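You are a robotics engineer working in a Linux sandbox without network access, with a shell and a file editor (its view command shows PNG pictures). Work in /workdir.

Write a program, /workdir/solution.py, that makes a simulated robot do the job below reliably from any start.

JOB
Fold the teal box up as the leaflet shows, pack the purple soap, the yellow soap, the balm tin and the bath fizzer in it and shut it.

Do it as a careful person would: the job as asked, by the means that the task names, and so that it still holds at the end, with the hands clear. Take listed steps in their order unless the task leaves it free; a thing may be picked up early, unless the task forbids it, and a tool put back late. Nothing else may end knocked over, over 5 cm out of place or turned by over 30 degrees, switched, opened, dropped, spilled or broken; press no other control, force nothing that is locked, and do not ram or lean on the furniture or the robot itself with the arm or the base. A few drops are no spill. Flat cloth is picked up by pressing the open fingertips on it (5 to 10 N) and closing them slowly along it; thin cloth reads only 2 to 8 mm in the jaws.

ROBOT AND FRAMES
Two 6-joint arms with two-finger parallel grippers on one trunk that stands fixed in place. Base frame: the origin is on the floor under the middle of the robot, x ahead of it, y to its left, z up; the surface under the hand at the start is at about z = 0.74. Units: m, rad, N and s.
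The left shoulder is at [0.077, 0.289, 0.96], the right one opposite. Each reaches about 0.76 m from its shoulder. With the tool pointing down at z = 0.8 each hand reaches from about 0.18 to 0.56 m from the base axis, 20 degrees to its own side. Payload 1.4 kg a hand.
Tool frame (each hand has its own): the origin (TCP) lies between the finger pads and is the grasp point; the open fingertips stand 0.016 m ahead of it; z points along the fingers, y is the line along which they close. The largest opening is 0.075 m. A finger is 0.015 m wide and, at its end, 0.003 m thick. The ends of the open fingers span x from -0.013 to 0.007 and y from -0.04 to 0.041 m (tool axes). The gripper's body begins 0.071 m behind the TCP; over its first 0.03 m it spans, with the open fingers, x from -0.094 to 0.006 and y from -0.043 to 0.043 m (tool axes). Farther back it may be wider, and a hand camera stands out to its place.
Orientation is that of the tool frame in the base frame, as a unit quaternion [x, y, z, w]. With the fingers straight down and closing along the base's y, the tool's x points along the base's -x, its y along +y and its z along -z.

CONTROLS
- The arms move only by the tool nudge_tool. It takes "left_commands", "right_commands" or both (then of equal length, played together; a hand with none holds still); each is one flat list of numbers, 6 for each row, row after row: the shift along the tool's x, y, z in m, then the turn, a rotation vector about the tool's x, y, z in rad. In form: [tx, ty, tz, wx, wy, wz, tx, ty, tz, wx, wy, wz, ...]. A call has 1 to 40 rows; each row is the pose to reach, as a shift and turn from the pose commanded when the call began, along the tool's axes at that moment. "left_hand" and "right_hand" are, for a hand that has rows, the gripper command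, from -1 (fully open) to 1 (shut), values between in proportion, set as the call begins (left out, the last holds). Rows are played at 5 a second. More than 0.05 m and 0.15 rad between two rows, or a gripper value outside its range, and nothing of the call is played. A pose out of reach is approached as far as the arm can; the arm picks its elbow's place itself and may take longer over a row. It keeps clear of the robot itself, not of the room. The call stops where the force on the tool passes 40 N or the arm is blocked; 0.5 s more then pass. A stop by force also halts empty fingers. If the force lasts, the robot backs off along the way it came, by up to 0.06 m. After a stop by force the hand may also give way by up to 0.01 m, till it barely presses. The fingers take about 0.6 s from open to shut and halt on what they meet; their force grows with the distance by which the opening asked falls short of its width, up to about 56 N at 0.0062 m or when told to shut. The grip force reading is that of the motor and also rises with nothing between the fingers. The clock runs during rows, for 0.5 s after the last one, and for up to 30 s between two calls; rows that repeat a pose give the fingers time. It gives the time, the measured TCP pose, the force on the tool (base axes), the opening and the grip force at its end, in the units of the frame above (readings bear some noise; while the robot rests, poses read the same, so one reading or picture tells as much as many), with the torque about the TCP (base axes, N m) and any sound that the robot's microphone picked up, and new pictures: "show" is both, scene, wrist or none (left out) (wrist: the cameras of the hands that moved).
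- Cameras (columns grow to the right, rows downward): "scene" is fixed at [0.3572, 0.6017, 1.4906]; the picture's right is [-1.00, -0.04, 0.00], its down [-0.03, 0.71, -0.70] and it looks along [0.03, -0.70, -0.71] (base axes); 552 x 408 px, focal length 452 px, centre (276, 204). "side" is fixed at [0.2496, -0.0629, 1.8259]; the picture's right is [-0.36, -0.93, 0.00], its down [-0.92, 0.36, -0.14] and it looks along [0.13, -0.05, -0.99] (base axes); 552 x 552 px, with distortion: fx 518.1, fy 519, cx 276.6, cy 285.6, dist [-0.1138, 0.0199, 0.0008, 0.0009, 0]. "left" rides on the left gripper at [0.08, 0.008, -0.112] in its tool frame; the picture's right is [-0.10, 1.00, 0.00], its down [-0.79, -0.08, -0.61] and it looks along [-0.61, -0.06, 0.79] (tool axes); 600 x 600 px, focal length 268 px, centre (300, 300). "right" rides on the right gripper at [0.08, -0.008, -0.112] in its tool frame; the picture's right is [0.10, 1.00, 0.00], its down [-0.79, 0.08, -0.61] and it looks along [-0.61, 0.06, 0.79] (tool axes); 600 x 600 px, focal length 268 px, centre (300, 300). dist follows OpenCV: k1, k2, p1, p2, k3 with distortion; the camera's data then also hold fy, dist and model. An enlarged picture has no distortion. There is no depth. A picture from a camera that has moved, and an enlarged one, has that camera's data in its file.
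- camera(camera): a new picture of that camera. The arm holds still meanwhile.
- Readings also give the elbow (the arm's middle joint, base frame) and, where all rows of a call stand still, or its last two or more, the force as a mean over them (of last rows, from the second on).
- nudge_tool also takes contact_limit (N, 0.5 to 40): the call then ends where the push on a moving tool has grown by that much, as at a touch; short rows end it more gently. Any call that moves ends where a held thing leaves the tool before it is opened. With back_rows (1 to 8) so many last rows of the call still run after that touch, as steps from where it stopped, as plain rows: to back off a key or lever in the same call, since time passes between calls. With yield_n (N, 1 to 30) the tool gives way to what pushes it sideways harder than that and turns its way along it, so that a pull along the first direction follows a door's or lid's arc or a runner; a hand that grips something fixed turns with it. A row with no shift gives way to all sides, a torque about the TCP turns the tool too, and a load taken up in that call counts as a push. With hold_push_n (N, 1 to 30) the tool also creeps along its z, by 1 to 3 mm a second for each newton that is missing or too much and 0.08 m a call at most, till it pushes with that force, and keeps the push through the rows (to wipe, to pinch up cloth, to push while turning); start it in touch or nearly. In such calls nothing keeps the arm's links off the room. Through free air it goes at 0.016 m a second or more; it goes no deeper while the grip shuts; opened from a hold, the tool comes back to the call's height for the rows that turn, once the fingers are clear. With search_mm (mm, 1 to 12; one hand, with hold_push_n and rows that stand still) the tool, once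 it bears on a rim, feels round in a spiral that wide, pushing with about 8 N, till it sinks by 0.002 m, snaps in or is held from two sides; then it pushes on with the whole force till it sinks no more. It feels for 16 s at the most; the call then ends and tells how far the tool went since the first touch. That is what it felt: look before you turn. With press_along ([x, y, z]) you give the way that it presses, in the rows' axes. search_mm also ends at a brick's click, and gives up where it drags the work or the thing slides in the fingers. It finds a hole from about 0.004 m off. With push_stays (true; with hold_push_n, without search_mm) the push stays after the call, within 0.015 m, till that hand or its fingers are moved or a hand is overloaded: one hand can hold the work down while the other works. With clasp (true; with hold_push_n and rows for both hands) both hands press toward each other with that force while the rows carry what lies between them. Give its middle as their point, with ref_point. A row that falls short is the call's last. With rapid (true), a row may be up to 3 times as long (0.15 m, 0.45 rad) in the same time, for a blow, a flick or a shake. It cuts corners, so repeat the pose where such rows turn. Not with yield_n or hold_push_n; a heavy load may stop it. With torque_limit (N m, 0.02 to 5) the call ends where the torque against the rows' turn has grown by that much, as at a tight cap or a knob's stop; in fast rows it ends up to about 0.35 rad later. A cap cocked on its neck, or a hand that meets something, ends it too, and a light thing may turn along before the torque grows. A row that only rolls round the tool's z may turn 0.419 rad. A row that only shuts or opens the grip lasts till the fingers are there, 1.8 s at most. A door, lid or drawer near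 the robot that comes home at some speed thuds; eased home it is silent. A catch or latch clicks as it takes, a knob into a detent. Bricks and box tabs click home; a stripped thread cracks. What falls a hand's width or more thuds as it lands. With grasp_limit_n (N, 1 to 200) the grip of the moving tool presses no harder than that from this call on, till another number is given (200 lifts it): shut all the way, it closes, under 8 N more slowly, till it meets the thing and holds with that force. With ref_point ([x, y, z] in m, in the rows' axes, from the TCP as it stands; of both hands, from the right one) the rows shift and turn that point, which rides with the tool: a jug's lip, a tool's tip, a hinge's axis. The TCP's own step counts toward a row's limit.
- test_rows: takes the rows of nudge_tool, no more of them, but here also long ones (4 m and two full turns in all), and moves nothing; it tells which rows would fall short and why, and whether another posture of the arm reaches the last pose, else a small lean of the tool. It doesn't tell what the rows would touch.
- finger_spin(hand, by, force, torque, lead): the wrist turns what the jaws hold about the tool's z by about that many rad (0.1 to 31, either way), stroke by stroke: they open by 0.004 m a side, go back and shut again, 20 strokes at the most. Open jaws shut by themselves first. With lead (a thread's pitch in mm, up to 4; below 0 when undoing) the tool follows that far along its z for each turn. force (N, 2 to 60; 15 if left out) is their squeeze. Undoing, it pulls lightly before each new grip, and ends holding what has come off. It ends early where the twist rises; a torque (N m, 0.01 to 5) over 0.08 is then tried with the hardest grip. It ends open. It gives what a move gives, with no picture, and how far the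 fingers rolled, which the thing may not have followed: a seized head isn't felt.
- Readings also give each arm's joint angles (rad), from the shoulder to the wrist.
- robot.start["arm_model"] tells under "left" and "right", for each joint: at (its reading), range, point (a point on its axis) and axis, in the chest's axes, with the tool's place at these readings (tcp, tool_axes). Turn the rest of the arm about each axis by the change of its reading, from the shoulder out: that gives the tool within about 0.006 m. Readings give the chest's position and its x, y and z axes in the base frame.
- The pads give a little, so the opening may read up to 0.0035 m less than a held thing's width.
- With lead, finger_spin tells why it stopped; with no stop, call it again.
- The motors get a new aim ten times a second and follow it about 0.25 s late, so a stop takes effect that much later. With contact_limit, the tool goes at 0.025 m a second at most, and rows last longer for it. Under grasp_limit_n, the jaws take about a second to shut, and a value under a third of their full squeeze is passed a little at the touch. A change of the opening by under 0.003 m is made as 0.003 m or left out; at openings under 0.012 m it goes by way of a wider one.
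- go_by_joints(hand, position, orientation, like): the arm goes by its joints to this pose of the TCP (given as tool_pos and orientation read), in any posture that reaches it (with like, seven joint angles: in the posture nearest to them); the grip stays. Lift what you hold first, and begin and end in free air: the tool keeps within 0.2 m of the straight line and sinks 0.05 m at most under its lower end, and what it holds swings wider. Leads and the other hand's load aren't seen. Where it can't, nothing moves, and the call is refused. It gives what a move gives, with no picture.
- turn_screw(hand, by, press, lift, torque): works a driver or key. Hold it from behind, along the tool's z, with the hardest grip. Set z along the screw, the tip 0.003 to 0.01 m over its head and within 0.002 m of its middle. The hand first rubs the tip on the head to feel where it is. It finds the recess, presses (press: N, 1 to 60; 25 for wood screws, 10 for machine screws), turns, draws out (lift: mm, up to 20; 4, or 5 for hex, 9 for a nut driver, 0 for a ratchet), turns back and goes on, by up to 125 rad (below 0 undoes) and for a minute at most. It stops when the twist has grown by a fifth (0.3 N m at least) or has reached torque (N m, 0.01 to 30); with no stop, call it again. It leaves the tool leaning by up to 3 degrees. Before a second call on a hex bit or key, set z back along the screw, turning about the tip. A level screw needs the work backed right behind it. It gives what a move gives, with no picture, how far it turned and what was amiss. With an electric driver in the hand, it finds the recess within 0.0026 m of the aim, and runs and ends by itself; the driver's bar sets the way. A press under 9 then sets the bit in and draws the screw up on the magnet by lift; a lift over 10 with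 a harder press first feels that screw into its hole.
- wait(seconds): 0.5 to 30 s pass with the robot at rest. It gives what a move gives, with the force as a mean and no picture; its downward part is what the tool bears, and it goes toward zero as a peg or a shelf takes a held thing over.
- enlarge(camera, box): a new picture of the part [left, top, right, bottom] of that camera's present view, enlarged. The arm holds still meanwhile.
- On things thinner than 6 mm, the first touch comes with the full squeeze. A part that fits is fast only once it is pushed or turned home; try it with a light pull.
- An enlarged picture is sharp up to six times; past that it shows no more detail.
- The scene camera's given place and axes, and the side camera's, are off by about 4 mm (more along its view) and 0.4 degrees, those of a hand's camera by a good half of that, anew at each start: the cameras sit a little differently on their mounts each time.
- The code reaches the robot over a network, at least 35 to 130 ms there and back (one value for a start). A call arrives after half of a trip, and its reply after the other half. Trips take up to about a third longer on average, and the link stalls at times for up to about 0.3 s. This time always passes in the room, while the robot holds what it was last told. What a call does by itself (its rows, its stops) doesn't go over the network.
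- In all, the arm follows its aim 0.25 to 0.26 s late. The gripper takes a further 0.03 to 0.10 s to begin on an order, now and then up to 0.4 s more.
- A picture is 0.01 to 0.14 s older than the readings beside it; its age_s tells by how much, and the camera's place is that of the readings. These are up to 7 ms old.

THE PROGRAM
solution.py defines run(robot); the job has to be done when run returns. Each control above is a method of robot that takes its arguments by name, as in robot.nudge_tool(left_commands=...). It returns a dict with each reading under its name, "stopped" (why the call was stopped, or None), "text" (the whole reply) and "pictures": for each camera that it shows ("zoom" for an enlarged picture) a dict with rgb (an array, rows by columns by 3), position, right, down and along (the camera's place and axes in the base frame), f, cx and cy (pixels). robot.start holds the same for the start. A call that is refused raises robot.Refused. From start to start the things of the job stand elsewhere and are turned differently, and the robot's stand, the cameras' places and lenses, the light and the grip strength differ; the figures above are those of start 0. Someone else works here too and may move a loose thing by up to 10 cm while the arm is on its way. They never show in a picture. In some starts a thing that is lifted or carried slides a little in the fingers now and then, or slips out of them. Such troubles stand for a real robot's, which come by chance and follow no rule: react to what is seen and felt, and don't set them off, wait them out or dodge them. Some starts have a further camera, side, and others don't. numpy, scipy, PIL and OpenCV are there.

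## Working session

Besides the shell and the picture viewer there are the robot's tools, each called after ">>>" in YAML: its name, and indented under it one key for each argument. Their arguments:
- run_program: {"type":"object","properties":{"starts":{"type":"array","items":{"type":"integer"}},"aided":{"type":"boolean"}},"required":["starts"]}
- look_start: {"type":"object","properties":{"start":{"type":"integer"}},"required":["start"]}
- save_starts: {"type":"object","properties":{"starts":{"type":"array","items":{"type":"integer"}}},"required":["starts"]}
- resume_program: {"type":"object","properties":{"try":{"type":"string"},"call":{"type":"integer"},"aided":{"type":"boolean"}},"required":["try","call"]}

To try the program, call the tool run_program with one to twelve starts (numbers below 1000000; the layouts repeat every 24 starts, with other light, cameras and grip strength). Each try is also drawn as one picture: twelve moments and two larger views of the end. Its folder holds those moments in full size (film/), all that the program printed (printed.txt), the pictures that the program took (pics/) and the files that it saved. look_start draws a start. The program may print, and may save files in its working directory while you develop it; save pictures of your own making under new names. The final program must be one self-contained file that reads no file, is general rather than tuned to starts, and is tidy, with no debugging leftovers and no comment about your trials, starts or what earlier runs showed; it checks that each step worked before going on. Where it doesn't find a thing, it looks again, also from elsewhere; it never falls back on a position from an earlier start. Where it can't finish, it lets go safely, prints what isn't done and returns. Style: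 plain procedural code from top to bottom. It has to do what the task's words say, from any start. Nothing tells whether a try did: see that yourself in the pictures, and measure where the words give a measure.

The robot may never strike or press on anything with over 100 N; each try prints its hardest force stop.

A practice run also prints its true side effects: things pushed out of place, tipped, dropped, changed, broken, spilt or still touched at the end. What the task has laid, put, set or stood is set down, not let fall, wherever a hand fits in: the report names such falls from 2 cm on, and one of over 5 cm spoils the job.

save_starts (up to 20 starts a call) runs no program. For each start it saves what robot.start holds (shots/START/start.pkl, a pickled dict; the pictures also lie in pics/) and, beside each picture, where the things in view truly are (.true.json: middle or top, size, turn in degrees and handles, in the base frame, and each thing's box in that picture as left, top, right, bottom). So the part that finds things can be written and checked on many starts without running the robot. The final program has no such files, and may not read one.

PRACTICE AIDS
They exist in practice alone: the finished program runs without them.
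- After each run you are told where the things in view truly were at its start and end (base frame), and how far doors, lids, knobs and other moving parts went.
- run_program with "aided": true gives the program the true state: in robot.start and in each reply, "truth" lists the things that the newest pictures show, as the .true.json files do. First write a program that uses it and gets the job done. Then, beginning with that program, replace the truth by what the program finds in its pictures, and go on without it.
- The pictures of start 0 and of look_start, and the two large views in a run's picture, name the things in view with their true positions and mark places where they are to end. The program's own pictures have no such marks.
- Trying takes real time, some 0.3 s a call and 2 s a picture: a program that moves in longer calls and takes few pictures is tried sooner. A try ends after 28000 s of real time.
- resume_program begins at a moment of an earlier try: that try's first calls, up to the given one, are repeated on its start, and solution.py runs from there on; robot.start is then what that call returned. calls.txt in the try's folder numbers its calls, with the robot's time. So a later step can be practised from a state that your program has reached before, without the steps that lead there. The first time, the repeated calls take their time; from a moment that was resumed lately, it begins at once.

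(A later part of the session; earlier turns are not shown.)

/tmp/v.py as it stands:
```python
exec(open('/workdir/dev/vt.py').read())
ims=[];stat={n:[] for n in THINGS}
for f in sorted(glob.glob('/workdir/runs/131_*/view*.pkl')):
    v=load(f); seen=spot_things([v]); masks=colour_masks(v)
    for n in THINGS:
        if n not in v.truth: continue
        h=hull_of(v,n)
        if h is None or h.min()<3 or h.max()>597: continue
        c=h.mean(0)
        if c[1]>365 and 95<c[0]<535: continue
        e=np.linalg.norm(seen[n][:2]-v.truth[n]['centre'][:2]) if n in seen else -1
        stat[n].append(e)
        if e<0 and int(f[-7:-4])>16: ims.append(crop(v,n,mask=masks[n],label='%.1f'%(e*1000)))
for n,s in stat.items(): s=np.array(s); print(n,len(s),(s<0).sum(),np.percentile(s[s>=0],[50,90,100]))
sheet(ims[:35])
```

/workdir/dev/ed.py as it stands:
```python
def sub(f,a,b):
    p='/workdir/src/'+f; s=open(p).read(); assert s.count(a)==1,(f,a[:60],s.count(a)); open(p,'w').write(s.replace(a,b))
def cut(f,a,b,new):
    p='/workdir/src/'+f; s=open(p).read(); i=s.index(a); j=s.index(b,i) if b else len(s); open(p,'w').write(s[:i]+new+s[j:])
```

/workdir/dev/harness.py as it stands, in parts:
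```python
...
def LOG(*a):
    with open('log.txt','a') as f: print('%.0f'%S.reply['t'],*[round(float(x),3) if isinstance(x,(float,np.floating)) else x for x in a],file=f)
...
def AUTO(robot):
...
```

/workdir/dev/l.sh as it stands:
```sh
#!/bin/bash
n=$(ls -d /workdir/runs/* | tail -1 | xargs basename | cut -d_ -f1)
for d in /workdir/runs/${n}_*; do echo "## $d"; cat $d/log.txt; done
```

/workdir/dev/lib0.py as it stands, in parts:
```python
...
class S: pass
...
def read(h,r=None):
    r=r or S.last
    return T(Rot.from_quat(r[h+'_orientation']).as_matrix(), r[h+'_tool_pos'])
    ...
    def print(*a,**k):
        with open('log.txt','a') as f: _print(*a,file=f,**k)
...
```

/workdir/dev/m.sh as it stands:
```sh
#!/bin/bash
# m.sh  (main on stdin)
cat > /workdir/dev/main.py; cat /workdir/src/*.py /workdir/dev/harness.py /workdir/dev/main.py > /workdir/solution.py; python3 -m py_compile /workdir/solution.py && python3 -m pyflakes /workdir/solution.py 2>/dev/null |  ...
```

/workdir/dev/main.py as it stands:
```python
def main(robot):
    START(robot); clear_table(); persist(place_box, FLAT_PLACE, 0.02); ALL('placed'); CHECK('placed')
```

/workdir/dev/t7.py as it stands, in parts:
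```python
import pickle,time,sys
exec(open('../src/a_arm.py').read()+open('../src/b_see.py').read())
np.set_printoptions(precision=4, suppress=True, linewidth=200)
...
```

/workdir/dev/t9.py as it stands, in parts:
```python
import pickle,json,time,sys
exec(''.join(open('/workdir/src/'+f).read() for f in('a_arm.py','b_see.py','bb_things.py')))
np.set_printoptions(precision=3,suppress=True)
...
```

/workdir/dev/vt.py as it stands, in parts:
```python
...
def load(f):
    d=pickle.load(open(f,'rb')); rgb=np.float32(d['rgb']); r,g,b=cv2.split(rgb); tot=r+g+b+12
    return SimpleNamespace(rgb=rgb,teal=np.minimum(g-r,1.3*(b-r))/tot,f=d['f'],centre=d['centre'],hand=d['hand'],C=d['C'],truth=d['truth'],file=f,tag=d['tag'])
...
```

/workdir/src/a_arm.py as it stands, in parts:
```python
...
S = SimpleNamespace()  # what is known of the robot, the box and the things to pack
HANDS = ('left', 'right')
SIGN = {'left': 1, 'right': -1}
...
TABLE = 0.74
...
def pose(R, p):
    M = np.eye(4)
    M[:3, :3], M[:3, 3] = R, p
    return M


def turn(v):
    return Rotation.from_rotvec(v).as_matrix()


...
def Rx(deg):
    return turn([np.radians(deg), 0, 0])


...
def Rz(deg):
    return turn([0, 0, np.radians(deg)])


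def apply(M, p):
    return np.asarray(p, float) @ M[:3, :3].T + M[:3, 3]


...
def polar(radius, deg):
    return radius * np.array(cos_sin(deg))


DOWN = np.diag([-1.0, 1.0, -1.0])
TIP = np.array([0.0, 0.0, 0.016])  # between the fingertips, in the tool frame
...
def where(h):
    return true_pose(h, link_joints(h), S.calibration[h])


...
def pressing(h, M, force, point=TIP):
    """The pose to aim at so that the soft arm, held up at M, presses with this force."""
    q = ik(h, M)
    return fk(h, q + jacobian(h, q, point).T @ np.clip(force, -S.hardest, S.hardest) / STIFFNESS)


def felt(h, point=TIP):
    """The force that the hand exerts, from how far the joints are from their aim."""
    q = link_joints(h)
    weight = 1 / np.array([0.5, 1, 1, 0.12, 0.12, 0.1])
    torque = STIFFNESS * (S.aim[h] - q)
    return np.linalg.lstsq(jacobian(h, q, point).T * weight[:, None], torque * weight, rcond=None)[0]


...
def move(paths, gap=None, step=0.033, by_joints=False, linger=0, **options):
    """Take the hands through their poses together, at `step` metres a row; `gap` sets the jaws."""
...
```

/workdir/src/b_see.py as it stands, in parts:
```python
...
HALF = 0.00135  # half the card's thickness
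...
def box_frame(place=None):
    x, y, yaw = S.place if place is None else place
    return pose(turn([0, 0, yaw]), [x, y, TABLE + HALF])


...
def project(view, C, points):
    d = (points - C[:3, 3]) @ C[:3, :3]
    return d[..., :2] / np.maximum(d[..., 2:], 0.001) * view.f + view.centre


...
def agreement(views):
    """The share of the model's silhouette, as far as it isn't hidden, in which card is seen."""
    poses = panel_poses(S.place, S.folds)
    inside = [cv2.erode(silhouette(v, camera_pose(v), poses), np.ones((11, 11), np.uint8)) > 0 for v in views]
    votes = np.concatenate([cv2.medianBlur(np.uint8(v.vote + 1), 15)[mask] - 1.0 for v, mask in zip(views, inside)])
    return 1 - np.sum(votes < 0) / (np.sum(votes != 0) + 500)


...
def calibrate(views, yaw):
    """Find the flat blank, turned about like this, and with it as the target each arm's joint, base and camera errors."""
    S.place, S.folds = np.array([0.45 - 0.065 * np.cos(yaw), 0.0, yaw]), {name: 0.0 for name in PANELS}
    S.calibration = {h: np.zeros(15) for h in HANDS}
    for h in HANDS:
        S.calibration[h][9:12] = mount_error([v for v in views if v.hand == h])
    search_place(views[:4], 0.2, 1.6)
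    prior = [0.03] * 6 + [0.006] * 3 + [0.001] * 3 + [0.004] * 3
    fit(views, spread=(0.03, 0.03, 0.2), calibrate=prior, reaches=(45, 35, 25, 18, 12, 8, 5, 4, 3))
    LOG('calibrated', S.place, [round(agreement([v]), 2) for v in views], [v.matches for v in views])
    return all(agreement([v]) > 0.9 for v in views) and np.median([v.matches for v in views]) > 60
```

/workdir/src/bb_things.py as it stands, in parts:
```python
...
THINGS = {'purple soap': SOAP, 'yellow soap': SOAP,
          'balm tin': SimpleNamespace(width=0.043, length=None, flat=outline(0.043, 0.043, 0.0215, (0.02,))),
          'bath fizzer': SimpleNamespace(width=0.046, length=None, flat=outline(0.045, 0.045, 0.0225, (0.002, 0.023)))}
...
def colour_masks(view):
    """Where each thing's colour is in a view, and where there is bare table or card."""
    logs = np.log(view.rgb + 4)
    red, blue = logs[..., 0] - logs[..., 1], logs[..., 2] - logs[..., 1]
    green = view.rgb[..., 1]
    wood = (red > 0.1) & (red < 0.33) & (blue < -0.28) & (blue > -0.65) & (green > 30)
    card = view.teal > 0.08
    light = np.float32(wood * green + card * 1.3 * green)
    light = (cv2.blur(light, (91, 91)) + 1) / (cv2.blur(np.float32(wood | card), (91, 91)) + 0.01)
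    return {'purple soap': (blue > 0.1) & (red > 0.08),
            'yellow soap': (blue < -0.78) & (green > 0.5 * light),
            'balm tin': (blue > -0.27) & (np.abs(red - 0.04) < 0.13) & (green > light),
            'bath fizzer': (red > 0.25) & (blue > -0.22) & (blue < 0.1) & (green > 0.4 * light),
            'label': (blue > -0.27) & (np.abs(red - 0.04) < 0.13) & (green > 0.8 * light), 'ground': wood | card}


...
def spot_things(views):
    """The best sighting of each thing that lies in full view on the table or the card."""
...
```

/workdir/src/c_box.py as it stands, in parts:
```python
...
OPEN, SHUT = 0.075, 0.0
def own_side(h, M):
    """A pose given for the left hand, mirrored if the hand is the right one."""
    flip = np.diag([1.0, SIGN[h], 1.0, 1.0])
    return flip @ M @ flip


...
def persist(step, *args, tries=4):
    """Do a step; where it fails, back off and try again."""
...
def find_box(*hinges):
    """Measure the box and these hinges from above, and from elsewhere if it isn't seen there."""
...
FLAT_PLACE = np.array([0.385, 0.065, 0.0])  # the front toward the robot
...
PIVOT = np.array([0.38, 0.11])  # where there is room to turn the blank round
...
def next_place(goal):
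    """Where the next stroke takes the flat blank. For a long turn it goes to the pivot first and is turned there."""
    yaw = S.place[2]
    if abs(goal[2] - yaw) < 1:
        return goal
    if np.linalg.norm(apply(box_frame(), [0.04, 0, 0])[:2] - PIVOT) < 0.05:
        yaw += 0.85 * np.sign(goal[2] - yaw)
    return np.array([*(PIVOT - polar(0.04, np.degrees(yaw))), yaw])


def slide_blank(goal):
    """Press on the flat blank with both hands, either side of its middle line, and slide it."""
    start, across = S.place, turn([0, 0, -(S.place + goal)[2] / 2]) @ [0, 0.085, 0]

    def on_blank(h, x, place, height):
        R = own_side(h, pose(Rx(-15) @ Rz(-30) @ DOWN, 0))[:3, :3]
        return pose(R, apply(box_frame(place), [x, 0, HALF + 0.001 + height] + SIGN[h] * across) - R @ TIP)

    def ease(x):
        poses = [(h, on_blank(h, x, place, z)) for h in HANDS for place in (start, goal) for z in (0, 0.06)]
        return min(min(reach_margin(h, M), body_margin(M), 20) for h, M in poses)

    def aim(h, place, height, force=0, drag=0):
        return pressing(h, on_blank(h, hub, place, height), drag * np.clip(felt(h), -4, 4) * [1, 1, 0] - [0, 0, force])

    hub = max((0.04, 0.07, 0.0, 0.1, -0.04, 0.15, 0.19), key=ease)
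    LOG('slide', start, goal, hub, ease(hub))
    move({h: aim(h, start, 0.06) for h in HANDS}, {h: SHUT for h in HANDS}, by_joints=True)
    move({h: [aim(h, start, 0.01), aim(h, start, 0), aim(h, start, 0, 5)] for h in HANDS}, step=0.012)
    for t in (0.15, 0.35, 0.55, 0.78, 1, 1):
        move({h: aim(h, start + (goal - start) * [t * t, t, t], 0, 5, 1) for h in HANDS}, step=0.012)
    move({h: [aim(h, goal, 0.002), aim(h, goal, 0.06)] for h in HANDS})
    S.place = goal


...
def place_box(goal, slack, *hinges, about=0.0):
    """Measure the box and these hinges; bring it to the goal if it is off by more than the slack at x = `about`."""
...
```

```bash
cd /workdir; cat > /tmp/c.py <<'EOF'
exec(open('/workdir/dev/vt.py').read())
acc={}
for f in sorted(glob.glob('/workdir/runs/1[23]*/view*.pkl'))[::2]:
    v=load(f); L=np.log(v.rgb+4); red,blue=L[...,0]-L[...,1],L[...,2]-L[...,1]; seen=spot_things([v]); st=f.split('/')[-2][9:]+v.hand[0]
    m=colour_masks(v); wood=m['ground']&(v.teal<0.05)
    wood=cv2.morphologyEx(np.uint8(wood),cv2.MORPH_CLOSE,np.ones((7,7),np.uint8))>0
    acc.setdefault(('wood',st),[]).append(np.c_[red[wood],blue[wood]][::50])
    for n,p in seen.items():
        if 'soap' in n: continue
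        h=cv2.convexHull(np.int32(project(v,v.C,THINGS[n].flat+[p[0],p[1],TABLE]))); k=np.zeros((600,600),np.uint8); cv2.fillConvexPoly(k,h,1); k=cv2.erode(k,np.ones((5,5),np.uint8))>0
        acc.setdefault((n,st),[]).append(np.c_[red[k],blue[k]])
for k in sorted(acc):
    a=np.concatenate(acc[k])
    if len(a)>50: print(k,'red',np.percentile(a[:,0],[2,50,98]).round(2),'blue',np.percentile(a[:,1],[2,50,98]).round(2),'mag',np.percentile(a[:,0]+0.7*a[:,1],[2,50,98]).round(2))
EOF
python3 /tmp/c.py
cat > /tmp/e.py <<'EOF'
exec(open('/workdir/dev/ed.py').read())
sub('b_see.py',"""    LOG('calibrated', S.place, [round(agreement([v]), 2) for v in views], [v.matches for v in views])
    return all(agreement([v]) > 0.9 for v in views) and np.median([v.matches for v in views]) > 60""","""    LOG('calibrated', S.place, np.median([agreement([v]) for v in views]), np.median([v.matches for v in views]))
    return np.median([agreement([v]) for v in views]) > 0.99 and np.median([v.matches for v in views]) > 60""")
EOF
python3 /tmp/e.py
dev/m.sh <<'EOF'
def slide2(goal, press=5, twist=0.0, step=0.012, clip=4, R0=Rx(-15) @ Rz(-30) @ DOWN):
    start, across = S.place, turn([0, 0, -(S.place + goal)[2] / 2]) @ [0, 0.085, 0]
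    def on_blank(h, x, place, height):
        R = turn([0, 0, twist * (place[2] - (start + goal)[2] / 2)]) @ own_side(h, pose(R0, 0))[:3, :3]
        return pose(R, apply(box_frame(place), [x, 0, HALF + 0.001 + height] + SIGN[h] * across) - R @ TIP)
    def aim(h, place, height, force=0, drag=0):
        return pressing(h, on_blank(h, 0.04, place, height), drag * np.clip(felt(h), -clip, clip) * [1, 1, 0] - [0, 0, force])
    move({h: aim(h, start, 0.06) for h in HANDS}, {h: SHUT for h in HANDS}, by_joints=True)
    move({h: [aim(h, start, 0.01), aim(h, start, 0), aim(h, start, 0, press)] for h in HANDS}, step=0.012)
    for t in (0.15, 0.35, 0.55, 0.78, 1, 1):
        P = start + (goal - start) * t
        move({h: aim(h, P, 0, press, 1) for h in HANDS}, step=step)
        if t in (0.55, 1): LOG('   ', t, *[(1000 * (apply(where(h), TIP) - apply(on_blank(h, 0.04, P, 0), TIP))).round() for h in HANDS], *[felt(h).round(1) for h in HANDS])
    move({h: [aim(h, goal, 0.002), aim(h, goal, 0.06)] for h in HANDS})
    S.place = goal
def main(robot):
    AUTO(robot); find_box(); slide_blank(next_place(FLAT_PLACE)); find_box()
    for kw in (dict(), dict(twist=1), dict(press=2.5), dict(press=9, clip=8), dict(step=0.03), dict(twist=1, press=3), dict(twist=1, step=0.03)):
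        a = S.place[2]; yaw = a + (-0.85 if a > 1 else 0.85)
        slide2(np.array([*(PIVOT - polar(0.04, np.degrees(yaw))), yaw]), **kw); find_box(); LOG('RESULT', kw, round((S.place[2] - a) / (yaw - a), 2))
EOF
```

```text
('balm tin', '12l') red [0.02 0.06 0.11] blue [-0.19 -0.15 -0.07] mag [-0.06 -0.05 -0.01]
('balm tin', '13l') red [0.01 0.04 0.1 ] blue [-0.2  -0.17 -0.13] mag [-0.1  -0.08 -0.02]
('balm tin', '13r') red [0.03 0.04 0.09] blue [-0.17 -0.15 -0.14] mag [-0.08 -0.07 -0.03]
('balm tin', '14l') red [0.02 0.05 0.09] blue [-0.18 -0.15 -0.09] mag [-0.07 -0.05 -0.02]
('balm tin', '15l') red [0.01 0.05 0.09] blue [-0.17 -0.13 -0.05] mag [-0.07 -0.05 -0.01]
('balm tin', '16l') red [-0.01  0.03  0.08] blue [-0.19 -0.16 -0.06] mag [-0.1  -0.08 -0.04]
('balm tin', '16r') red [0.01 0.02 0.08] blue [-0.18 -0.15 -0.12] mag [-0.1  -0.08 -0.04]
('balm tin', '17l') red [0.   0.04 0.09] blue [-0.18 -0.14 -0.06] mag [-0.08 -0.06 -0.02]
('balm tin', '20l') red [0.04 0.07 0.12] blue [-0.2  -0.15 -0.07] mag [-0.06 -0.04  0.  ]
('balm tin', '21l') red [0.06 0.08 0.12] blue [-0.17 -0.15 -0.12] mag [-0.05 -0.02  0.02]
('balm tin', '21r') red [-0.05 -0.    0.01] blue [-0.17 -0.15 -0.14] mag [-0.16 -0.11 -0.1 ]
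('balm tin', '22l') red [0.03 0.06 0.1 ] blue [-0.17 -0.16 -0.07] mag [-0.06 -0.05 -0.02]
('balm tin', '22r') red [0.09 0.1  0.13] blue [-0.17 -0.14 -0.13] mag [-0.03 -0.    0.03]
('balm tin', '23l') red [0.02 0.06 0.1 ] blue [-0.19 -0.15 -0.07] mag [-0.07 -0.05 -0.01]
('balm tin', '23r') red [0.04 0.05 0.07] blue [-0.17 -0.15 -0.13] mag [-0.06 -0.05 -0.04]
('bath fizzer', '12r') red [0.28 0.33 0.43] blue [-0.19 -0.03 -0.01] mag [0.25 0.31 0.37]
('bath fizzer', '13r') red [0.26 0.31 0.38] blue [-0.1  -0.02 -0.01] mag [0.24 0.29 0.35]
('bath fizzer', '14l') red [0.29 0.33 0.4 ] blue [-0.16 -0.04 -0.02] mag [0.24 0.3  0.35]
('bath fizzer', '14r') red [0.25 0.31 0.44] blue [-0.2  -0.02  0.  ] mag [0.23 0.29 0.36]
('bath fizzer', '15l') red [0.27 0.32 0.38] blue [-0.02 -0.    0.03] mag [0.26 0.32 0.39]
('bath fizzer', '15r') red [0.32 0.37 0.46] blue [-0.14 -0.02  0.  ] mag [0.3  0.36 0.42]
('bath fizzer', '16r') red [0.23 0.29 0.39] blue [-0.14 -0.02 -0.  ] mag [0.21 0.27 0.34]
('bath fizzer', '17r') red [0.26 0.31 0.38] blue [-0.11 -0.02 -0.  ] mag [0.23 0.29 0.34]
('bath fizzer', '20l') red [0.3  0.35 0.42] blue [-0.14 -0.02  0.02] mag [0.27 0.33 0.4 ]
('bath fizzer', '20r') red [0.29 0.34 0.41] blue [-0.1  -0.02  0.01] mag [0.27 0.33 0.39]
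('bath fizzer', '21r') red [0.18 0.26 0.34] blue [-0.09 -0.02  0.  ] mag [0.16 0.25 0.31]
('bath fizzer', '22r') red [0.3  0.37 0.46] blue [-0.12 -0.03 -0.01] mag [0.23 0.35 0.42]
('bath fizzer', '23l') red [0.27 0.32 0.45] blue [-0.2  -0.02  0.02] mag [0.25 0.3  0.36]
('bath fizzer', '23r') red [0.26 0.3  0.42] blue [-0.15 -0.01  0.01] mag [0.24 0.29 0.36]
('wood', '12l') red [0.15 0.2  0.23] blue [-0.48 -0.39 -0.3 ] mag [-0.12 -0.08 -0.04]
('wood', '12r') red [0.13 0.18 0.22] blue [-0.44 -0.38 -0.3 ] mag [-0.12 -0.09 -0.05]
('wood', '13l') red [0.12 0.17 0.21] blue [-0.46 -0.38 -0.3 ] mag [-0.14 -0.1  -0.06]
('wood', '13r') red [0.11 0.15 0.19] blue [-0.42 -0.37 -0.29] mag [-0.13 -0.1  -0.07]
('wood', '14l') red [0.14 0.18 0.21] blue [-0.43 -0.38 -0.3 ] mag [-0.11 -0.09 -0.06]
('wood', '14r') red [0.12 0.16 0.2 ] blue [-0.42 -0.37 -0.29] mag [-0.13 -0.1  -0.06]
('wood', '15l') red [0.14 0.19 0.23] blue [-0.5  -0.38 -0.3 ] mag [-0.13 -0.08 -0.04]
('wood', '15r') red [0.17 0.22 0.27] blue [-0.58 -0.38 -0.3 ] mag [-0.13 -0.05 -0.01]
('wood', '16l') red [0.11 0.16 0.2 ] blue [-0.46 -0.39 -0.29] mag [-0.15 -0.11 -0.07]
('wood', '16r') red [0.11 0.15 0.19] blue [-0.43 -0.39 -0.29] mag [-0.15 -0.12 -0.08]
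('wood', '17l') red [0.13 0.17 0.21] blue [-0.49 -0.38 -0.3 ] mag [-0.14 -0.09 -0.06]
('wood', '17r') red [0.11 0.15 0.19] blue [-0.42 -0.36 -0.28] mag [-0.13 -0.1  -0.07]
('wood', '20l') red [0.16 0.2  0.24] blue [-0.47 -0.38 -0.3 ] mag [-0.1  -0.06 -0.03]
('wood', '20r') red [0.14 0.19 0.23] blue [-0.44 -0.37 -0.28] mag [-0.11 -0.07 -0.03]
('wood', '21l') red [0.17 0.22 0.26] blue [-0.47 -0.38 -0.3 ] mag [-0.1  -0.05 -0.01]
('wood', '21r') red [0.1  0.12 0.15] blue [-0.43 -0.36 -0.31] mag [-0.16 -0.13 -0.1 ]
('wood', '22l') red [0.15 0.19 0.23] blue [-0.49 -0.38 -0.29] mag [-0.12 -0.08 -0.04]
('wood', '22r') red [0.17 0.23 0.27] blue [-0.47 -0.38 -0.29] mag [-0.09 -0.04 -0.  ]
('wood', '23l') red [0.15 0.19 0.22] blue [-0.48 -0.38 -0.31] mag [-0.13 -0.08 -0.05]
('wood', '23r') red [0.14 0.17 0.23] blue [-0.52 -0.38 -0.31] mag [-0.14 -0.09 -0.06]
```

>>> resume_program:
  try: "131_start22"
  call: 93
  aided: false

```text
start 22: the program ran to its end; ended at 261 s after 99 calls; force stops 0; side effects: none; picture: runs/132_start22/film.png
truly, at the start (base frame, m): teal box middle [0.493, -0.039, 0.741], turned 95.0 degrees; purple soap middle [0.308, 0.168, 0.751], turned -86.0 degrees; teal box inside top [0.491, -0.04, 0.743], turned 95.0 degrees; yellow soap middle [0.3, -0.373, 0.751], turned 18.0 degrees; balm tin middle [0.232, 0.152, 0.75], turned -123.0 degrees; bath fizzer middle [0.563, -0.273, 0.752], turned 70.0 degrees; teal box right lid wing middle [0.291, 0.047, 0.741], turned to 0.0 degrees (shut 90.0, open 0.0); teal box right back ear middle [0.386, 0.065, 0.741], turned to 0.0 degrees (shut 90.0, open 0.0); teal box left back ear middle [0.406, -0.16, 0.741], turned to 0.0 degrees (shut 90.0, open 0.0); teal box left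 lid wing middle [0.309, -0.159, 0.741], turned to 0.0 degrees (shut 90.0, open 0.0); teal box lid middle [0.303, -0.056, 0.741], turned to 0.0 degrees (shut 90.0, open 0.0); teal box left side middle [0.503, -0.152, 0.741], turned to 0.0 degrees (shut 90.0, open 0.0); teal box back wall middle [0.395, -0.048, 0.741], turned to -0.0 degrees (shut 90.0, open 0.0); teal box right side middle [0.483, 0.073, 0.741], turned to 0.0 degrees (shut 90.0, open 0.0); teal box lid flap middle [0.214, -0.064, 0.741], turned to 0.0 degrees (shut 90.0, open 0.0); teal box left front ear middle [0.603, -0.143, 0.741], turned to -0.0 degrees (shut 90.0, open 0.0)
truly, at the end (base frame, m): teal box middle [0.357, 0.086, 0.742], turned -46.0 degrees; purple soap middle [0.333, 0.439, 0.751], turned 32.0 degrees; teal box inside top [0.358, 0.087, 0.743], turned -46.0 degrees; yellow soap middle [0.347, -0.354, 0.751], turned 1.0 degrees; balm tin middle [0.43, 0.443, 0.75], turned -92.0 degrees; bath fizzer middle [0.347, -0.454, 0.752], turned -45.0 degrees; teal box left side middle [0.277, 0.167, 0.742], turned to 0.0 degrees (shut 90.0, open 0.0); teal box right front ear middle [0.364, -0.065, 0.742], turned to 0.0 degrees (shut 90.0, open 0.0); teal box left back ear middle [0.347, 0.235, 0.742], turned to 0.0 degrees (shut 90.0, open 0.0); teal box left front ear middle [0.206, 0.096, 0.742], turned to 0.0 degrees (shut 90.0, open 0.0); teal box back wall middle [0.427, 0.155, 0.742], turned to -0.0 degrees (shut 90.0, open 0.0); teal box front wall middle [0.286, 0.017, 0.742], turned to 0.0 degrees (shut 90.0, open 0.0); teal box inner wall middle [0.251, -0.017, 0.742], turned to -0.0 degrees (shut 90.0, open 0.0); teal box wall top middle [0.269, 0.0, 0.742], turned to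 -0.0 degrees (shut 90.0, open 0.0); teal box right side middle [0.436, 0.005, 0.742], turned to 0.0 degrees (shut 90.0, open 0.0); teal box left lid wing middle [0.423, 0.296, 0.742], turned to 0.1 degrees (shut 90.0, open 0.0)
truly, parts that move: teal box right lid wing turns from 90 (shut) to 0 (open) degrees: 0 at the start, 0 to 0.1 on the way, 0.1 at the end; teal box right back ear turns from 90 (shut) to 0 (open) degrees: 0 at the start, 0 to 0.1 on the way, 0.1 at the end; teal box left back ear turns from 90 (shut) to 0 (open) degrees: 0 at the start, 0 to 0 on the way, 0 at the end; teal box left lid wing turns from 90 (shut) to 0 (open) degrees: 0 at the start, 0 to 0.1 on the way, 0.1 at the end; teal box lid turns from 90 (shut) to 0 (open) degrees: 0 at the start, 0 to 0 on the way, 0 at the end; teal box left side turns from 90 (shut) to 0 (open) degrees: 0 at the start, 0 to 0 on the way, 0 at the end; teal box back wall turns from 90 (shut) to 0 (open) degrees: -0 at the start, -0 to -0 on the way, -0 at the end; teal box right side turns from 90 (shut) to 0 (open) degrees: 0 at the start, 0 to 0 on the way, 0 at the end
```

```bash
cd /workdir; dev/l.sh | grep -v found | cut -c1-200
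```

```text
## /workdir/runs/132_start22
130 ## from [(np.float64(0.00014142135623729392), '131_start22/ck_cleared')]
131 slide [ 0.4845 -0.0451  3.2099] [0.4199 0.1127 3.2099] 0.04 20
156     0.55 [-9.  4. -2.] [6. 1. 0.] [ 2.6  0.6 -4.6] [-2.3  0.4 -4.8]
158     1 [ 1.  1. -2.] [-1. -3.  0.] [ 3.1  0.  -4.3] [-2.3  1.4 -5.4]
158     1 [ 3.  1. -2.] [-4. -1.  0.] [ 2.8 -0.2 -4.3] [-1.7  1.6 -5.1]
162 RESULT {} 0.55
172     0.55 [-4.  4. -2.] [ 5. -0. -0.] [ 3.   0.6 -5. ] [-2.8 -0.3 -4.9]
176     1 [ 2.  3. -1.] [-3. -5. -0.] [ 2.5 -0.4 -4.4] [-2.5  1.2 -5.2]
177     1 [ 2.  3. -1.] [-4. -4.  0.] [ 2.4 -0.9 -4.4] [-2.1  1.9 -5.2]
181 !!LOOK True 0.995 [31, 34] call 132
181 RESULT {'twist': 1} 0.66
189     0.55 [ 3.  3. -1.] [ 3. -0.  0.] [ 1.2  0.2 -2.2] [-1.6 -0.5 -2.6]
191     1 [-4.  2. -1.] [ 0. -3.  0.] [ 0.8 -0.3 -2.1] [-1.6  0.4 -2.8]
192     1 [ 1.  0. -1.] [-2. -2.  1.] [ 0.7 -0.4 -1.8] [-1.5  0.6 -2.6]
195 RESULT {'press': 2.5} 0.17
204     0.55 [-29.   5.  -3.] [19.  5. -0.] [ 5.5  2.8 -9.3] [-3.5 -0.6 -7.1]
206     1 [ 3. 11. -2.] [ 2. -5. -1.] [ 6.1 -1.1 -9. ] [-4.5  0.2 -8.8]
207     1 [ 6.  8. -2.] [-2. -5. -1.] [ 5.6 -2.5 -8.3] [-4.3  0.9 -8.7]
211 RESULT {'press': 9, 'clip': 8} 0.49
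219     0.55 [-8.  4. -2.] [9. 1. 0.] [ 3.7  0.3 -4.5] [-2.7 -0.6 -4.7]
220     1 [ 4.  4. -2.] [ 2. -3.  0.] [ 2.8 -1.  -4.3] [-3.2  0.3 -5.6]
221     1 [ 4.  3. -2.] [ 1. -3. -0.] [ 2.4 -1.6 -4.1] [-3.1  0.9 -5.3]
225 RESULT {'step': 0.03} 0.33
236     0.55 [ 3.  3. -2.] [ 1. -2.  1.] [ 1.6  0.3 -2.6] [-2.  -0.6 -2.9]
239     1 [ 1.  2. -1.] [-3. -3.  1.] [ 1.5 -0.4 -2.7] [-1.9  1.  -3.7]
240     1 [ 2.  2. -1.] [-4. -2.  1.] [ 1.5 -0.7 -2.7] [-1.5  1.5 -3.3]
244 RESULT {'twist': 1, 'press': 3} 0.35
253     0.55 [-7.  3. -2.] [10.  1.  0.] [ 3.4  0.8 -4.7] [-2.2 -0.2 -4.6]
256     1 [ 1.  4. -2.] [ 4. -4. -0.] [ 2.8 -0.8 -4.5] [-3.1  1.  -5.3]
256     1 [ 2.  4. -2.] [ 1. -3.  0.] [ 2.7 -1.5 -4.5] [-3.3  1.5 -4.9]
261 RESULT {'twist': 1, 'step': 0.03} 0.4
```

```bash
cd /workdir; cat > /tmp/e.py <<'EOF'
exec(open('/workdir/dev/ed.py').read())
sub('bb_things.py',"'bath fizzer': (red > 0.25) & (blue > -0.22) & (blue < 0.1) & (green > 0.4 * light),","'bath fizzer': (red + 0.7 * blue > 0.14) & (blue > -0.3) & (blue < 0.1) & (green > 0.25 * light),")
sub('c_box.py','''    """Press on the flat blank with both hands, either side of its middle line, and slide it."""
    start, across = S.place, turn([0, 0, -(S.place + goal)[2] / 2]) @ [0, 0.085, 0]

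    def on_blank(h, x, place, height):
        R = own_side(h, pose(Rx(-15) @ Rz(-30) @ DOWN, 0))[:3, :3]
''','''    """Press on the flat blank with both hands and slide it. They have to be far apart to turn it."""
    start, midway = S.place, (S.place + goal)[2] / 2
    across = turn([0, 0, -midway]) @ [0, 0.12 + 0.035 * np.sin(midway) ** 2, 0]

    def on_blank(h, x, place, height):
        R = turn([0, 0, place[2] - midway]) @ own_side(h, pose(Rx(-15) @ Rz(-30) @ DOWN, 0))[:3, :3]
''')
sub('c_box.py',"hub = max((0.04, 0.07, 0.0, 0.1, -0.04, 0.15, 0.19), key=ease)","hub = max((0.02, 0.05, -0.01, 0.08, -0.04, 0.19), key=ease)")
sub('c_box.py',"""    if np.linalg.norm(apply(box_frame(), [0.04, 0, 0])[:2] - PIVOT) < 0.05:
        yaw += 0.85 * np.sign(goal[2] - yaw)
    return np.array([*(PIVOT - polar(0.04, np.degrees(yaw))), yaw])""","""    if np.linalg.norm(apply(box_frame(), [0.04, 0, 0])[:2] - PIVOT) < 0.05:
        yaw += 0.8 * np.sign(goal[2] - yaw)
    return np.array([*(PIVOT - polar(0.04, np.degrees(yaw))), yaw])""")
EOF
python3 /tmp/e.py; python3 /tmp/v.py
dev/m.sh <<'EOF'
def main(robot):
    AUTO(robot); persist(place_box, FLAT_PLACE, 0.02)
EOF
```

```text
purple soap 97 18 [0.0061 0.0108 0.0166]
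yellow soap 99 29 [0.0092 0.0187 0.027 ]
balm tin 104 25 [0.0059 0.0141 0.0216]
bath fizzer 100 16 [0.0085 0.0187 0.0249]
```

>>> resume_program:
  try: "131_start22"
  call: 93
  aided: false

```text
start 22: the program ran to its end; ended at 272 s after 103 calls; force stops 0; side effects: none; picture: runs/133_start22/film.png
truly, at the start (base frame, m): teal box middle [0.493, -0.039, 0.741], turned 95.0 degrees; purple soap middle [0.308, 0.168, 0.751], turned -86.0 degrees; teal box inside top [0.491, -0.04, 0.743], turned 95.0 degrees; yellow soap middle [0.3, -0.373, 0.751], turned 18.0 degrees; balm tin middle [0.232, 0.152, 0.75], turned -123.0 degrees; bath fizzer middle [0.563, -0.273, 0.752], turned 70.0 degrees; teal box right lid wing middle [0.291, 0.047, 0.741], turned to 0.0 degrees (shut 90.0, open 0.0); teal box right back ear middle [0.386, 0.065, 0.741], turned to 0.0 degrees (shut 90.0, open 0.0); teal box left back ear middle [0.406, -0.16, 0.741], turned to 0.0 degrees (shut 90.0, open 0.0); teal box left lid wing middle [0.309, -0.159, 0.741], turned to 0.0 degrees (shut 90.0, open 0.0); teal box lid middle [0.303, -0.056, 0.741], turned to 0.0 degrees (shut 90.0, open 0.0); teal box left side middle [0.503, -0.152, 0.741], turned to 0.0 degrees (shut 90.0, open 0.0); teal box back wall middle [0.395, -0.048, 0.741], turned to -0.0 degrees (shut 90.0, open 0.0); teal box right side middle [0.483, 0.073, 0.741], turned to 0.0 degrees (shut 90.0, open 0.0); teal box lid flap middle [0.214, -0.064, 0.741], turned to 0.0 degrees (shut 90.0, open 0.0); teal box left front ear middle [0.603, -0.143, 0.741], turned to -0.0 degrees (shut 90.0, open 0.0)
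truly, at the end (base frame, m): teal box middle [0.388, 0.069, 0.742], turned -84.0 degrees; purple soap middle [0.333, 0.439, 0.751], turned 32.0 degrees; teal box inside top [0.389, 0.069, 0.743], turned -84.0 degrees; yellow soap middle [0.347, -0.354, 0.751], turned 1.0 degrees; balm tin middle [0.43, 0.443, 0.75], turned -92.0 degrees; bath fizzer middle [0.347, -0.454, 0.752], turned -45.0 degrees; teal box left front ear middle [0.276, 0.171, 0.742], turned to 0.0 degrees (shut 90.0, open 0.0); teal box left side middle [0.376, 0.182, 0.742], turned to -0.0 degrees (shut 90.0, open 0.0); teal box front wall middle [0.29, 0.059, 0.742], turned to 0.0 degrees (shut 90.0, open 0.0); teal box right front ear middle [0.3, -0.054, 0.742], turned to 0.0 degrees (shut 90.0, open 0.0); teal box wall top middle [0.265, 0.056, 0.742], turned to 0.1 degrees (shut 90.0, open 0.0); teal box inner wall middle [0.241, 0.053, 0.742], turned to 0.0 degrees (shut 90.0, open 0.0); teal box right side middle [0.4, -0.044, 0.742], turned to -0.0 degrees (shut 90.0, open 0.0); teal box left back ear middle [0.473, 0.192, 0.742], turned to 0.0 degrees (shut 90.0, open 0.0); teal box back wall middle [0.485, 0.079, 0.742], turned to -0.0 degrees (shut 90.0, open 0.0); teal box right back ear middle [0.497, -0.033, 0.742], turned to 0.0 degrees (shut 90.0, open 0.0)
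truly, parts that move: teal box right lid wing turns from 90 (shut) to 0 (open) degrees: 0 at the start, 0 to 0 on the way, 0 at the end; teal box right back ear turns from 90 (shut) to 0 (open) degrees: 0 at the start, 0 to 0.1 on the way, 0 at the end; teal box left back ear turns from 90 (shut) to 0 (open) degrees: 0 at the start, 0 to 0.1 on the way, 0 at the end; teal box left lid wing turns from 90 (shut) to 0 (open) degrees: 0 at the start, 0 to 0 on the way, 0 at the end; teal box lid turns from 90 (shut) to 0 (open) degrees: 0 at the start, 0 to 0 on the way, -0 at the end; teal box left side turns from 90 (shut) to 0 (open) degrees: 0 at the start, 0 to 0 on the way, -0 at the end; teal box back wall turns from 90 (shut) to 0 (open) degrees: -0 at the start, -0 to -0 on the way, -0 at the end; teal box right side turns from 90 (shut) to 0 (open) degrees: 0 at the start, -0.1 to 0 on the way, -0 at the end
```

>>> resume_program:
  try: "131_start21"
  call: 89
  aided: false

```text
start 21: the program ran to its end; ended at 170 s after 51 calls; force stops 0; side effects: none; picture: runs/134_start21/film.png
truly, at the start (base frame, m): teal box middle [0.323, 0.097, 0.741], turned -52.0 degrees; purple soap middle [0.249, 0.316, 0.751], turned 91.0 degrees; teal box inside top [0.325, 0.098, 0.743], turned -52.0 degrees; yellow soap middle [0.478, -0.157, 0.751], turned -135.0 degrees; balm tin middle [0.454, 0.442, 0.75], turned -12.0 degrees; bath fizzer middle [0.372, -0.169, 0.752], turned -153.0 degrees; teal box front wall middle [0.246, 0.036, 0.741], turned to -0.0 degrees (shut 90.0, open 0.0); teal box wall top middle [0.226, 0.021, 0.741], turned to -0.0 degrees (shut 90.0, open 0.0); teal box inner wall middle [0.207, 0.006, 0.741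], turned to 0.0 degrees (shut 90.0, open 0.0); teal box right front ear middle [0.314, -0.054, 0.741], turned to -0.0 degrees (shut 90.0, open 0.0); teal box right side middle [0.393, 0.008, 0.741], turned to 0.0 degrees (shut 90.0, open 0.0); teal box left back ear middle [0.33, 0.246, 0.741], turned to 0.0 degrees (shut 90.0, open 0.0); teal box left side middle [0.253, 0.186, 0.741], turned to 0.0 degrees (shut 90.0, open 0.0); teal box left front ear middle [0.175, 0.124, 0.741], turned to -0.0 degrees (shut 90.0, open 0.0); teal box left lid wing middle [0.412, 0.298, 0.741], turned to 0.0 degrees (shut 90.0, open 0.0); teal box back wall middle [0.4, 0.158, 0.741], turned to -0.0 degrees (shut 90.0, open 0.0)
truly, at the end (base frame, m): teal box middle [0.373, 0.055, 0.742], turned -87.0 degrees; purple soap middle [0.34, 0.433, 0.751], turned 28.0 degrees; teal box inside top [0.375, 0.055, 0.743], turned -87.0 degrees; yellow soap middle [0.314, -0.464, 0.751], turned 148.0 degrees; balm tin middle [0.454, 0.442, 0.75], turned -12.0 degrees; bath fizzer middle [0.321, -0.368, 0.752], turned -156.0 degrees; teal box left front ear middle [0.267, 0.162, 0.742], turned to 0.0 degrees (shut 90.0, open 0.0); teal box left side middle [0.368, 0.168, 0.742], turned to -0.0 degrees (shut 90.0, open 0.0); teal box right front ear middle [0.279, -0.063, 0.742], turned to 0.0 degrees (shut 90.0, open 0.0); teal box front wall middle [0.275, 0.05, 0.742], turned to 0.0 degrees (shut 90.0, open 0.0); teal box wall top middle [0.25, 0.048, 0.742], turned to -0.0 degrees (shut 90.0, open 0.0); teal box inner wall middle [0.226, 0.047, 0.742], turned to -0.0 degrees (shut 90.0, open 0.0); teal box right side middle [0.379, -0.058, 0.742], turned to -0.0 degrees (shut 90.0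, open 0.0); teal box left back ear middle [0.465, 0.173, 0.742], turned to 0.0 degrees (shut 90.0, open 0.0); teal box back wall middle [0.472, 0.06, 0.742], turned to -0.0 degrees (shut 90.0, open 0.0); teal box right back ear middle [0.477, -0.053, 0.742], turned to 0.1 degrees (shut 90.0, open 0.0)
truly, parts that move: teal box front wall turns from 90 (shut) to 0 (open) degrees: -0 at the start, -0 to -0 on the way, 0 at the end; teal box wall top turns from 90 (shut) to 0 (open) degrees: -0 at the start, -0 to -0 on the way, -0 at the end; teal box inner wall turns from 90 (shut) to 0 (open) degrees: 0 at the start, 0 to 0 on the way, -0 at the end; teal box right front ear turns from 90 (shut) to 0 (open) degrees: -0 at the start, -0 to -0 on the way, 0 at the end; teal box right side turns from 90 (shut) to 0 (open) degrees: 0 at the start, 0 to 0 on the way, -0 at the end; teal box left back ear turns from 90 (shut) to 0 (open) degrees: 0 at the start, 0 to 0 on the way, 0 at the end; teal box left side turns from 90 (shut) to 0 (open) degrees: 0 at the start, 0 to 0 on the way, -0 at the end; teal box left front ear turns from 90 (shut) to 0 (open) degrees: -0 at the start, -0 to -0 on the way, 0 at the end
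```

```bash
cd /workdir; cat runs/133*/log.txt runs/134*/log.txt | cut -c1-200
```

```text
130 ## from [(np.float64(0.00014142135623729392), '131_start22/ck_cleared')]
131 found [ 0.4845 -0.0451  3.2099] {}
131 slide [ 0.4845 -0.0451  3.2099] [0.4199 0.1127 3.2099] 0.02 20
148 found [0.4461 0.0493 3.1354] {}
148 slide [0.4461 0.0493 3.1354] [0.42   0.1098 3.1354] 0.02 20
162 found [0.4257 0.0873 3.1169] {}
162 slide [0.4257 0.0873 3.1169] [0.4072 0.0806 2.3169] 0.05 20
181 found [0.4066 0.0834 2.5088] {}
181 slide [0.4066 0.0834 2.5088] [0.3855 0.0704 1.7088] 0.02 20
199 found [0.388  0.0641 1.8516] {}
199 slide [0.388  0.0641 1.8516] [0.3602 0.0753 1.0516] 0.02 20
218 found [0.3632 0.0719 1.2622] {}
218 slide [0.3632 0.0719 1.2622] [0.3442 0.0922 0.4622] 0.02 20
236 found [0.3455 0.0885 0.6032] {}
236 slide [0.3455 0.0885 0.6032] [0.385 0.065 0.   ] 0.02 20
253 found [0.3721 0.0677 0.1656] {}
253 slide [0.3721 0.0677 0.1656] [0.385 0.065 0.   ] 0.02 20
265 !!FAILED place_box [] the box could not be brought into reach
272 found [0.3808 0.0649 0.0877] {}
110 ## from [(np.float64(0.00026457513110643514), '131_start21/ck_cleared'), (np.float64(0.005390732788777416), '106_start4/ck_cleared'), (np.float64(0.012698818842711313), '106_start0/ck_cleared')]
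111 found [0.321  0.1037 0.689 ] {}
111 slide [0.321  0.1037 0.689 ] [0.385 0.065 0.   ] 0.05 20
129 found [0.3518 0.07   0.2579] {}
129 slide [0.3518 0.07   0.2579] [0.385 0.065 0.   ] 0.02 20
143 found [0.361  0.0654 0.1582] {}
143 slide [0.361  0.0654 0.1582] [0.385 0.065 0.   ] 0.02 20
157 found [0.3684 0.0634 0.1042] {}
157 slide [0.3684 0.0634 0.1042] [0.385 0.065 0.   ] 0.02 20
170 found [0.3722 0.0629 0.0753] {}
```

```bash
cd /workdir; dev/m.sh <<'EOF'
def slide2(goal, press=5, wide=0.12, step=0.012, gap=SHUT, lean=15, roll=-30, ts=(0.15, 0.35, 0.55, 0.78, 1, 1)):
    start, across = S.place, turn([0, 0, -(S.place + goal)[2] / 2]) @ [0, wide, 0]
    def on_blank(h, x, place, height):
        R = turn([0, 0, (place[2] - (start + goal)[2] / 2)]) @ own_side(h, pose(Rx(-lean) @ Rz(roll) @ DOWN, 0))[:3, :3]
        return pose(R, apply(box_frame(place), [x, 0, HALF + 0.001 + height] + SIGN[h] * across) - R @ TIP)
    def aim(h, place, height, force=0, drag=0):
        return pressing(h, on_blank(h, 0.02, place, height), drag * np.clip(felt(h), -0.8*press, 0.8*press) * [1, 1, 0] - [0, 0, force])
    move({h: aim(h, start, 0.06) for h in HANDS}, {h: gap for h in HANDS}, by_joints=True)
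    move({h: [aim(h, start, 0.01), aim(h, start, 0), aim(h, start, 0, press)] for h in HANDS}, step=0.012)
    for t in ts:
        P = start + (goal - start) * t
        move({h: aim(h, P, 0, press, 1) for h in HANDS}, step=step)
    S.note = ' '.join(str(x) for x in [*[(1000 * (apply(where(h), TIP) - apply(on_blank(h, 0.02, P, 0), TIP))).round()[:2] for h in HANDS], *[felt(h).round(1) for h in HANDS]])
    move({h: [aim(h, goal, 0.002), aim(h, goal, 0.06)] for h in HANDS})
    S.place = goal
def main(robot):
    AUTO(robot); place_box(FLAT_PLACE, 0.04)
    for kw in (dict(), dict(wide=0.085), dict(press=9), dict(lean=0), dict(lean=35, roll=0), dict(lean=20, roll=-90), dict(lean=20, roll=-90, gap=0.05), dict(lean=8, roll=-90, gap=0.05)):
        out = []
        for i, d in enumerate((0.04, 0.04, 0.3)):
            a = S.place.copy(); goal = a.copy(); goal[i] += d * np.sign(FLAT_PLACE[i] - a[i])
            slide2(goal, **kw); find_box(); LOG('RESULT', kw, i, round((goal - a)[i], 2), round((S.place - a)[i] / (goal - a)[i], 2), S.note)
EOF
```

```text
(no output)
```

>>> resume_program:
  try: "131_start21"
  call: 89
  aided: false

```text
start 21: the program ran to its end; ended at 510 s after 315 calls; force stops 0; side effects: none; picture: runs/135_start21/film.png
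truly, at the start (base frame, m): teal box middle [0.323, 0.097, 0.741], turned -52.0 degrees; purple soap middle [0.249, 0.316, 0.751], turned 91.0 degrees; teal box inside top [0.325, 0.098, 0.743], turned -52.0 degrees; yellow soap middle [0.478, -0.157, 0.751], turned -135.0 degrees; balm tin middle [0.454, 0.442, 0.75], turned -12.0 degrees; bath fizzer middle [0.372, -0.169, 0.752], turned -153.0 degrees; teal box front wall middle [0.246, 0.036, 0.741], turned to -0.0 degrees (shut 90.0, open 0.0); teal box wall top middle [0.226, 0.021, 0.741], turned to -0.0 degrees (shut 90.0, open 0.0); teal box inner wall middle [0.207, 0.006, 0.741], turned to 0.0 degrees (shut 90.0, open 0.0); teal box right front ear middle [0.314, -0.054, 0.741], turned to -0.0 degrees (shut 90.0, open 0.0); teal box right side middle [0.393, 0.008, 0.741], turned to 0.0 degrees (shut 90.0, open 0.0); teal box left back ear middle [0.33, 0.246, 0.741], turned to 0.0 degrees (shut 90.0, open 0.0); teal box left side middle [0.253, 0.186, 0.741], turned to 0.0 degrees (shut 90.0, open 0.0); teal box left front ear middle [0.175, 0.124, 0.741], turned to -0.0 degrees (shut 90.0, open 0.0); teal box left lid wing middle [0.412, 0.298, 0.741], turned to 0.0 degrees (shut 90.0, open 0.0); teal box back wall middle [0.4, 0.158, 0.741], turned to -0.0 degrees (shut 90.0, open 0.0)
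truly, at the end (base frame, m): teal box middle [0.377, 0.051, 0.742], turned -85.0 degrees; purple soap middle [0.34, 0.433, 0.751], turned 28.0 degrees; teal box inside top [0.378, 0.051, 0.743], turned -85.0 degrees; yellow soap middle [0.314, -0.464, 0.751], turned 148.0 degrees; balm tin middle [0.454, 0.442, 0.75], turned -12.0 degrees; bath fizzer middle [0.321, -0.368, 0.752], turned -156.0 degrees; teal box left front ear middle [0.268, 0.156, 0.742], turned to 0.1 degrees (shut 90.0, open 0.0); teal box left side middle [0.368, 0.164, 0.742], turned to -0.0 degrees (shut 90.0, open 0.0); teal box right front ear middle [0.286, -0.07, 0.742], turned to 0.1 degrees (shut 90.0, open 0.0); teal box front wall middle [0.279, 0.043, 0.742], turned to 0.0 degrees (shut 90.0, open 0.0); teal box wall top middle [0.254, 0.041, 0.742], turned to -0.0 degrees (shut 90.0, open 0.0); teal box inner wall middle [0.23, 0.039, 0.742], turned to -0.0 degrees (shut 90.0, open 0.0); teal box right side middle [0.386, -0.062, 0.742], turned to -0.0 degrees (shut 90.0, open 0.0); teal box left back ear middle [0.465, 0.171, 0.742], turned to 0.2 degrees (shut 90.0, open 0.0); teal box back wall middle [0.475, 0.059, 0.742], turned to -0.0 degrees (shut 90.0, open 0.0); teal box right back ear middle [0.483, -0.054, 0.742], turned to 0.3 degrees (shut 90.0, open 0.0)
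truly, parts that move: teal box front wall turns from 90 (shut) to 0 (open) degrees: -0 at the start, -0 to -0 on the way, 0 at the end; teal box wall top turns from 90 (shut) to 0 (open) degrees: -0 at the start, -0 to -0 on the way, -0 at the end; teal box inner wall turns from 90 (shut) to 0 (open) degrees: 0 at the start, 0 to 0 on the way, -0 at the end; teal box right front ear turns from 90 (shut) to 0 (open) degrees: -0 at the start, -0 to 0.1 on the way, 0.1 at the end; teal box right side turns from 90 (shut) to 0 (open) degrees: 0 at the start, 0 to 0.1 on the way, -0 at the end; teal box left back ear turns from 90 (shut) to 0 (open) degrees: 0 at the start, 0 to 0.2 on the way, 0.2 at the end; teal box left side turns from 90 (shut) to 0 (open) degrees: 0 at the start, 0 to 0 on the way, -0 at the end; teal box left front ear turns from 90 (shut) to 0 (open) degrees: -0 at the start, -0 to 0.1 on the way, 0.1 at the end
```

```bash
cd /workdir; dev/l.sh | grep -v found | cut -c1-200
```

```text
## /workdir/runs/135_start21
110 ## from [(np.float64(0.00026457513110643514), '131_start21/ck_cleared'), (np.float64(0.005390732788777416), '106_start4/ck_cleared'), (np.float64(0.012698818842711313), '106_start0/ck_cleared')]
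111 slide [0.3211 0.1037 0.6889] [0.385 0.065 0.   ] 0.05 20
129 slide [0.3536 0.0713 0.2509] [0.385 0.065 0.   ] 0.02 20
156 RESULT {} 0 0.04 0.85 [ 6. -1.] [ 2. -3.] [ 1.1 -0.2 -3.8] [ 3.4  1.2 -6.4]
169 RESULT {} 1 0.04 0.73 [2. 3.] [-2.  2.] [ 0.1  0.9 -3.9] [ 0.3  2.5 -5.1]
184 RESULT {} 2 -0.3 0.62 [ 2. -1.] [-4. -1.] [ 2.7 -0.6 -4.4] [-3.4 -0.1 -5.2]
197 RESULT {'wide': 0.085} 0 -0.04 0.7 [-2.  1.] [-3. -0.] [-2.2  0.4 -3.9] [-3.1 -0.8 -4.9]
210 RESULT {'wide': 0.085} 1 -0.04 0.85 [ 3. -2.] [-1. -1.] [ 0.3 -1.8 -4.4] [-1.1 -3.5 -5.3]
225 RESULT {'wide': 0.085} 2 0.3 0.35 [-3.  2.] [ 2. -4.] [-2.2  0.7 -4.6] [ 3.4  0.5 -6.3]
239 RESULT {'press': 9} 0 0.04 0.79 [ 9. -2.] [-6. -9.] [ 4.3 -1.  -7.7] [  5.5  -0.6 -10.8]
252 RESULT {'press': 9} 1 0.04 0.83 [3. 4.] [-8. -2.] [ 0.8  2.4 -8. ] [ 0.3  5.3 -9.7]
268 RESULT {'press': 9} 2 -0.3 0.4 [ 7. -2.] [-8. -3.] [ 5.3 -1.6 -8. ] [-6.4 -1.  -9.2]
281 RESULT {'lean': 0} 0 -0.04 0.77 [-4.  0.] [-3.  1.] [-1.7  0.8 -3.9] [-3.4 -1.  -4.9]
294 RESULT {'lean': 0} 1 -0.04 0.81 [ 1. -2.] [0. 1.] [ 0.7 -1.6 -4.3] [-0.7 -3.1 -4.9]
308 RESULT {'lean': 0} 2 0.3 0.5 [-4.  2.] [ 6. -2.] [-2.1  0.4 -3.9] [ 3.   0.6 -5. ]
321 RESULT {'lean': 35, 'roll': 0} 0 0.04 0.68 [-0.  1.] [3. 0.] [ 1.5 -1.5 -4.8] [ 1.7  0.7 -5.3]
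335 RESULT {'lean': 35, 'roll': 0} 1 0.04 0.79 [2. 2.] [-2. -0.] [ 0.3  0.5 -5.1] [-0.3  2.4 -5.8]
349 RESULT {'lean': 35, 'roll': 0} 2 -0.3 0.57 [3. 1.] [-5. -0.] [ 2.7 -0.9 -4.5] [-4.1 -1.2 -5.1]
367 RESULT {'lean': 20, 'roll': -90} 0 -0.04 0.7 [-1.  0.] [-1.  1.] [-2.6 -0.2 -4.1] [-3.7  0.1 -5.2]
384 RESULT {'lean': 20, 'roll': -90} 1 -0.04 0.61 [3. 1.] [-4. -1.] [-0.1 -3.1 -4.6] [-1.2 -4.5 -4. ]
403 RESULT {'lean': 20, 'roll': -90} 2 0.3 0.66 [0. 1.] [ 5. -2.] [-3.4  0.7 -4. ] [ 2.5  0.1 -5.7]
420 RESULT {'lean': 20, 'roll': -90, 'gap': 0.05} 0 0.04 0.83 [ 3. -1.] [2. 0.] [ 3.1 -0.4 -4.9] [ 2.4  0.  -5.7]
438 RESULT {'lean': 20, 'roll': -90, 'gap': 0.05} 1 0.04 0.76 [3. 2.] [1. 3.] [-0.7  1.7 -3.7] [ 0.8  2.9 -5.7]
457 RESULT {'lean': 20, 'roll': -90, 'gap': 0.05} 2 -0.3 0.52 [ 3. -1.] [-2.  0.] [ 2.7 -0.6 -5.1] [-3.6 -0.2 -5.5]
474 RESULT {'lean': 8, 'roll': -90, 'gap': 0.05} 0 -0.04 0.77 [-1. -0.] [-3. -1.] [-2.4  0.6 -3.7] [-2.8 -1.2 -5.2]
491 RESULT {'lean': 8, 'roll': -90, 'gap': 0.05} 1 -0.04 0.76 [0. 0.] [ 0. -0.] [-0.3 -2.7 -4.3] [-1.3 -3.5 -4.7]
509 RESULT {'lean': 8, 'roll': -90, 'gap': 0.05} 2 0.3 0.59 [-1. -0.] [ 1. -4.] [-2.2  0.5 -3.9] [ 2.2  0.9 -5.3]
```

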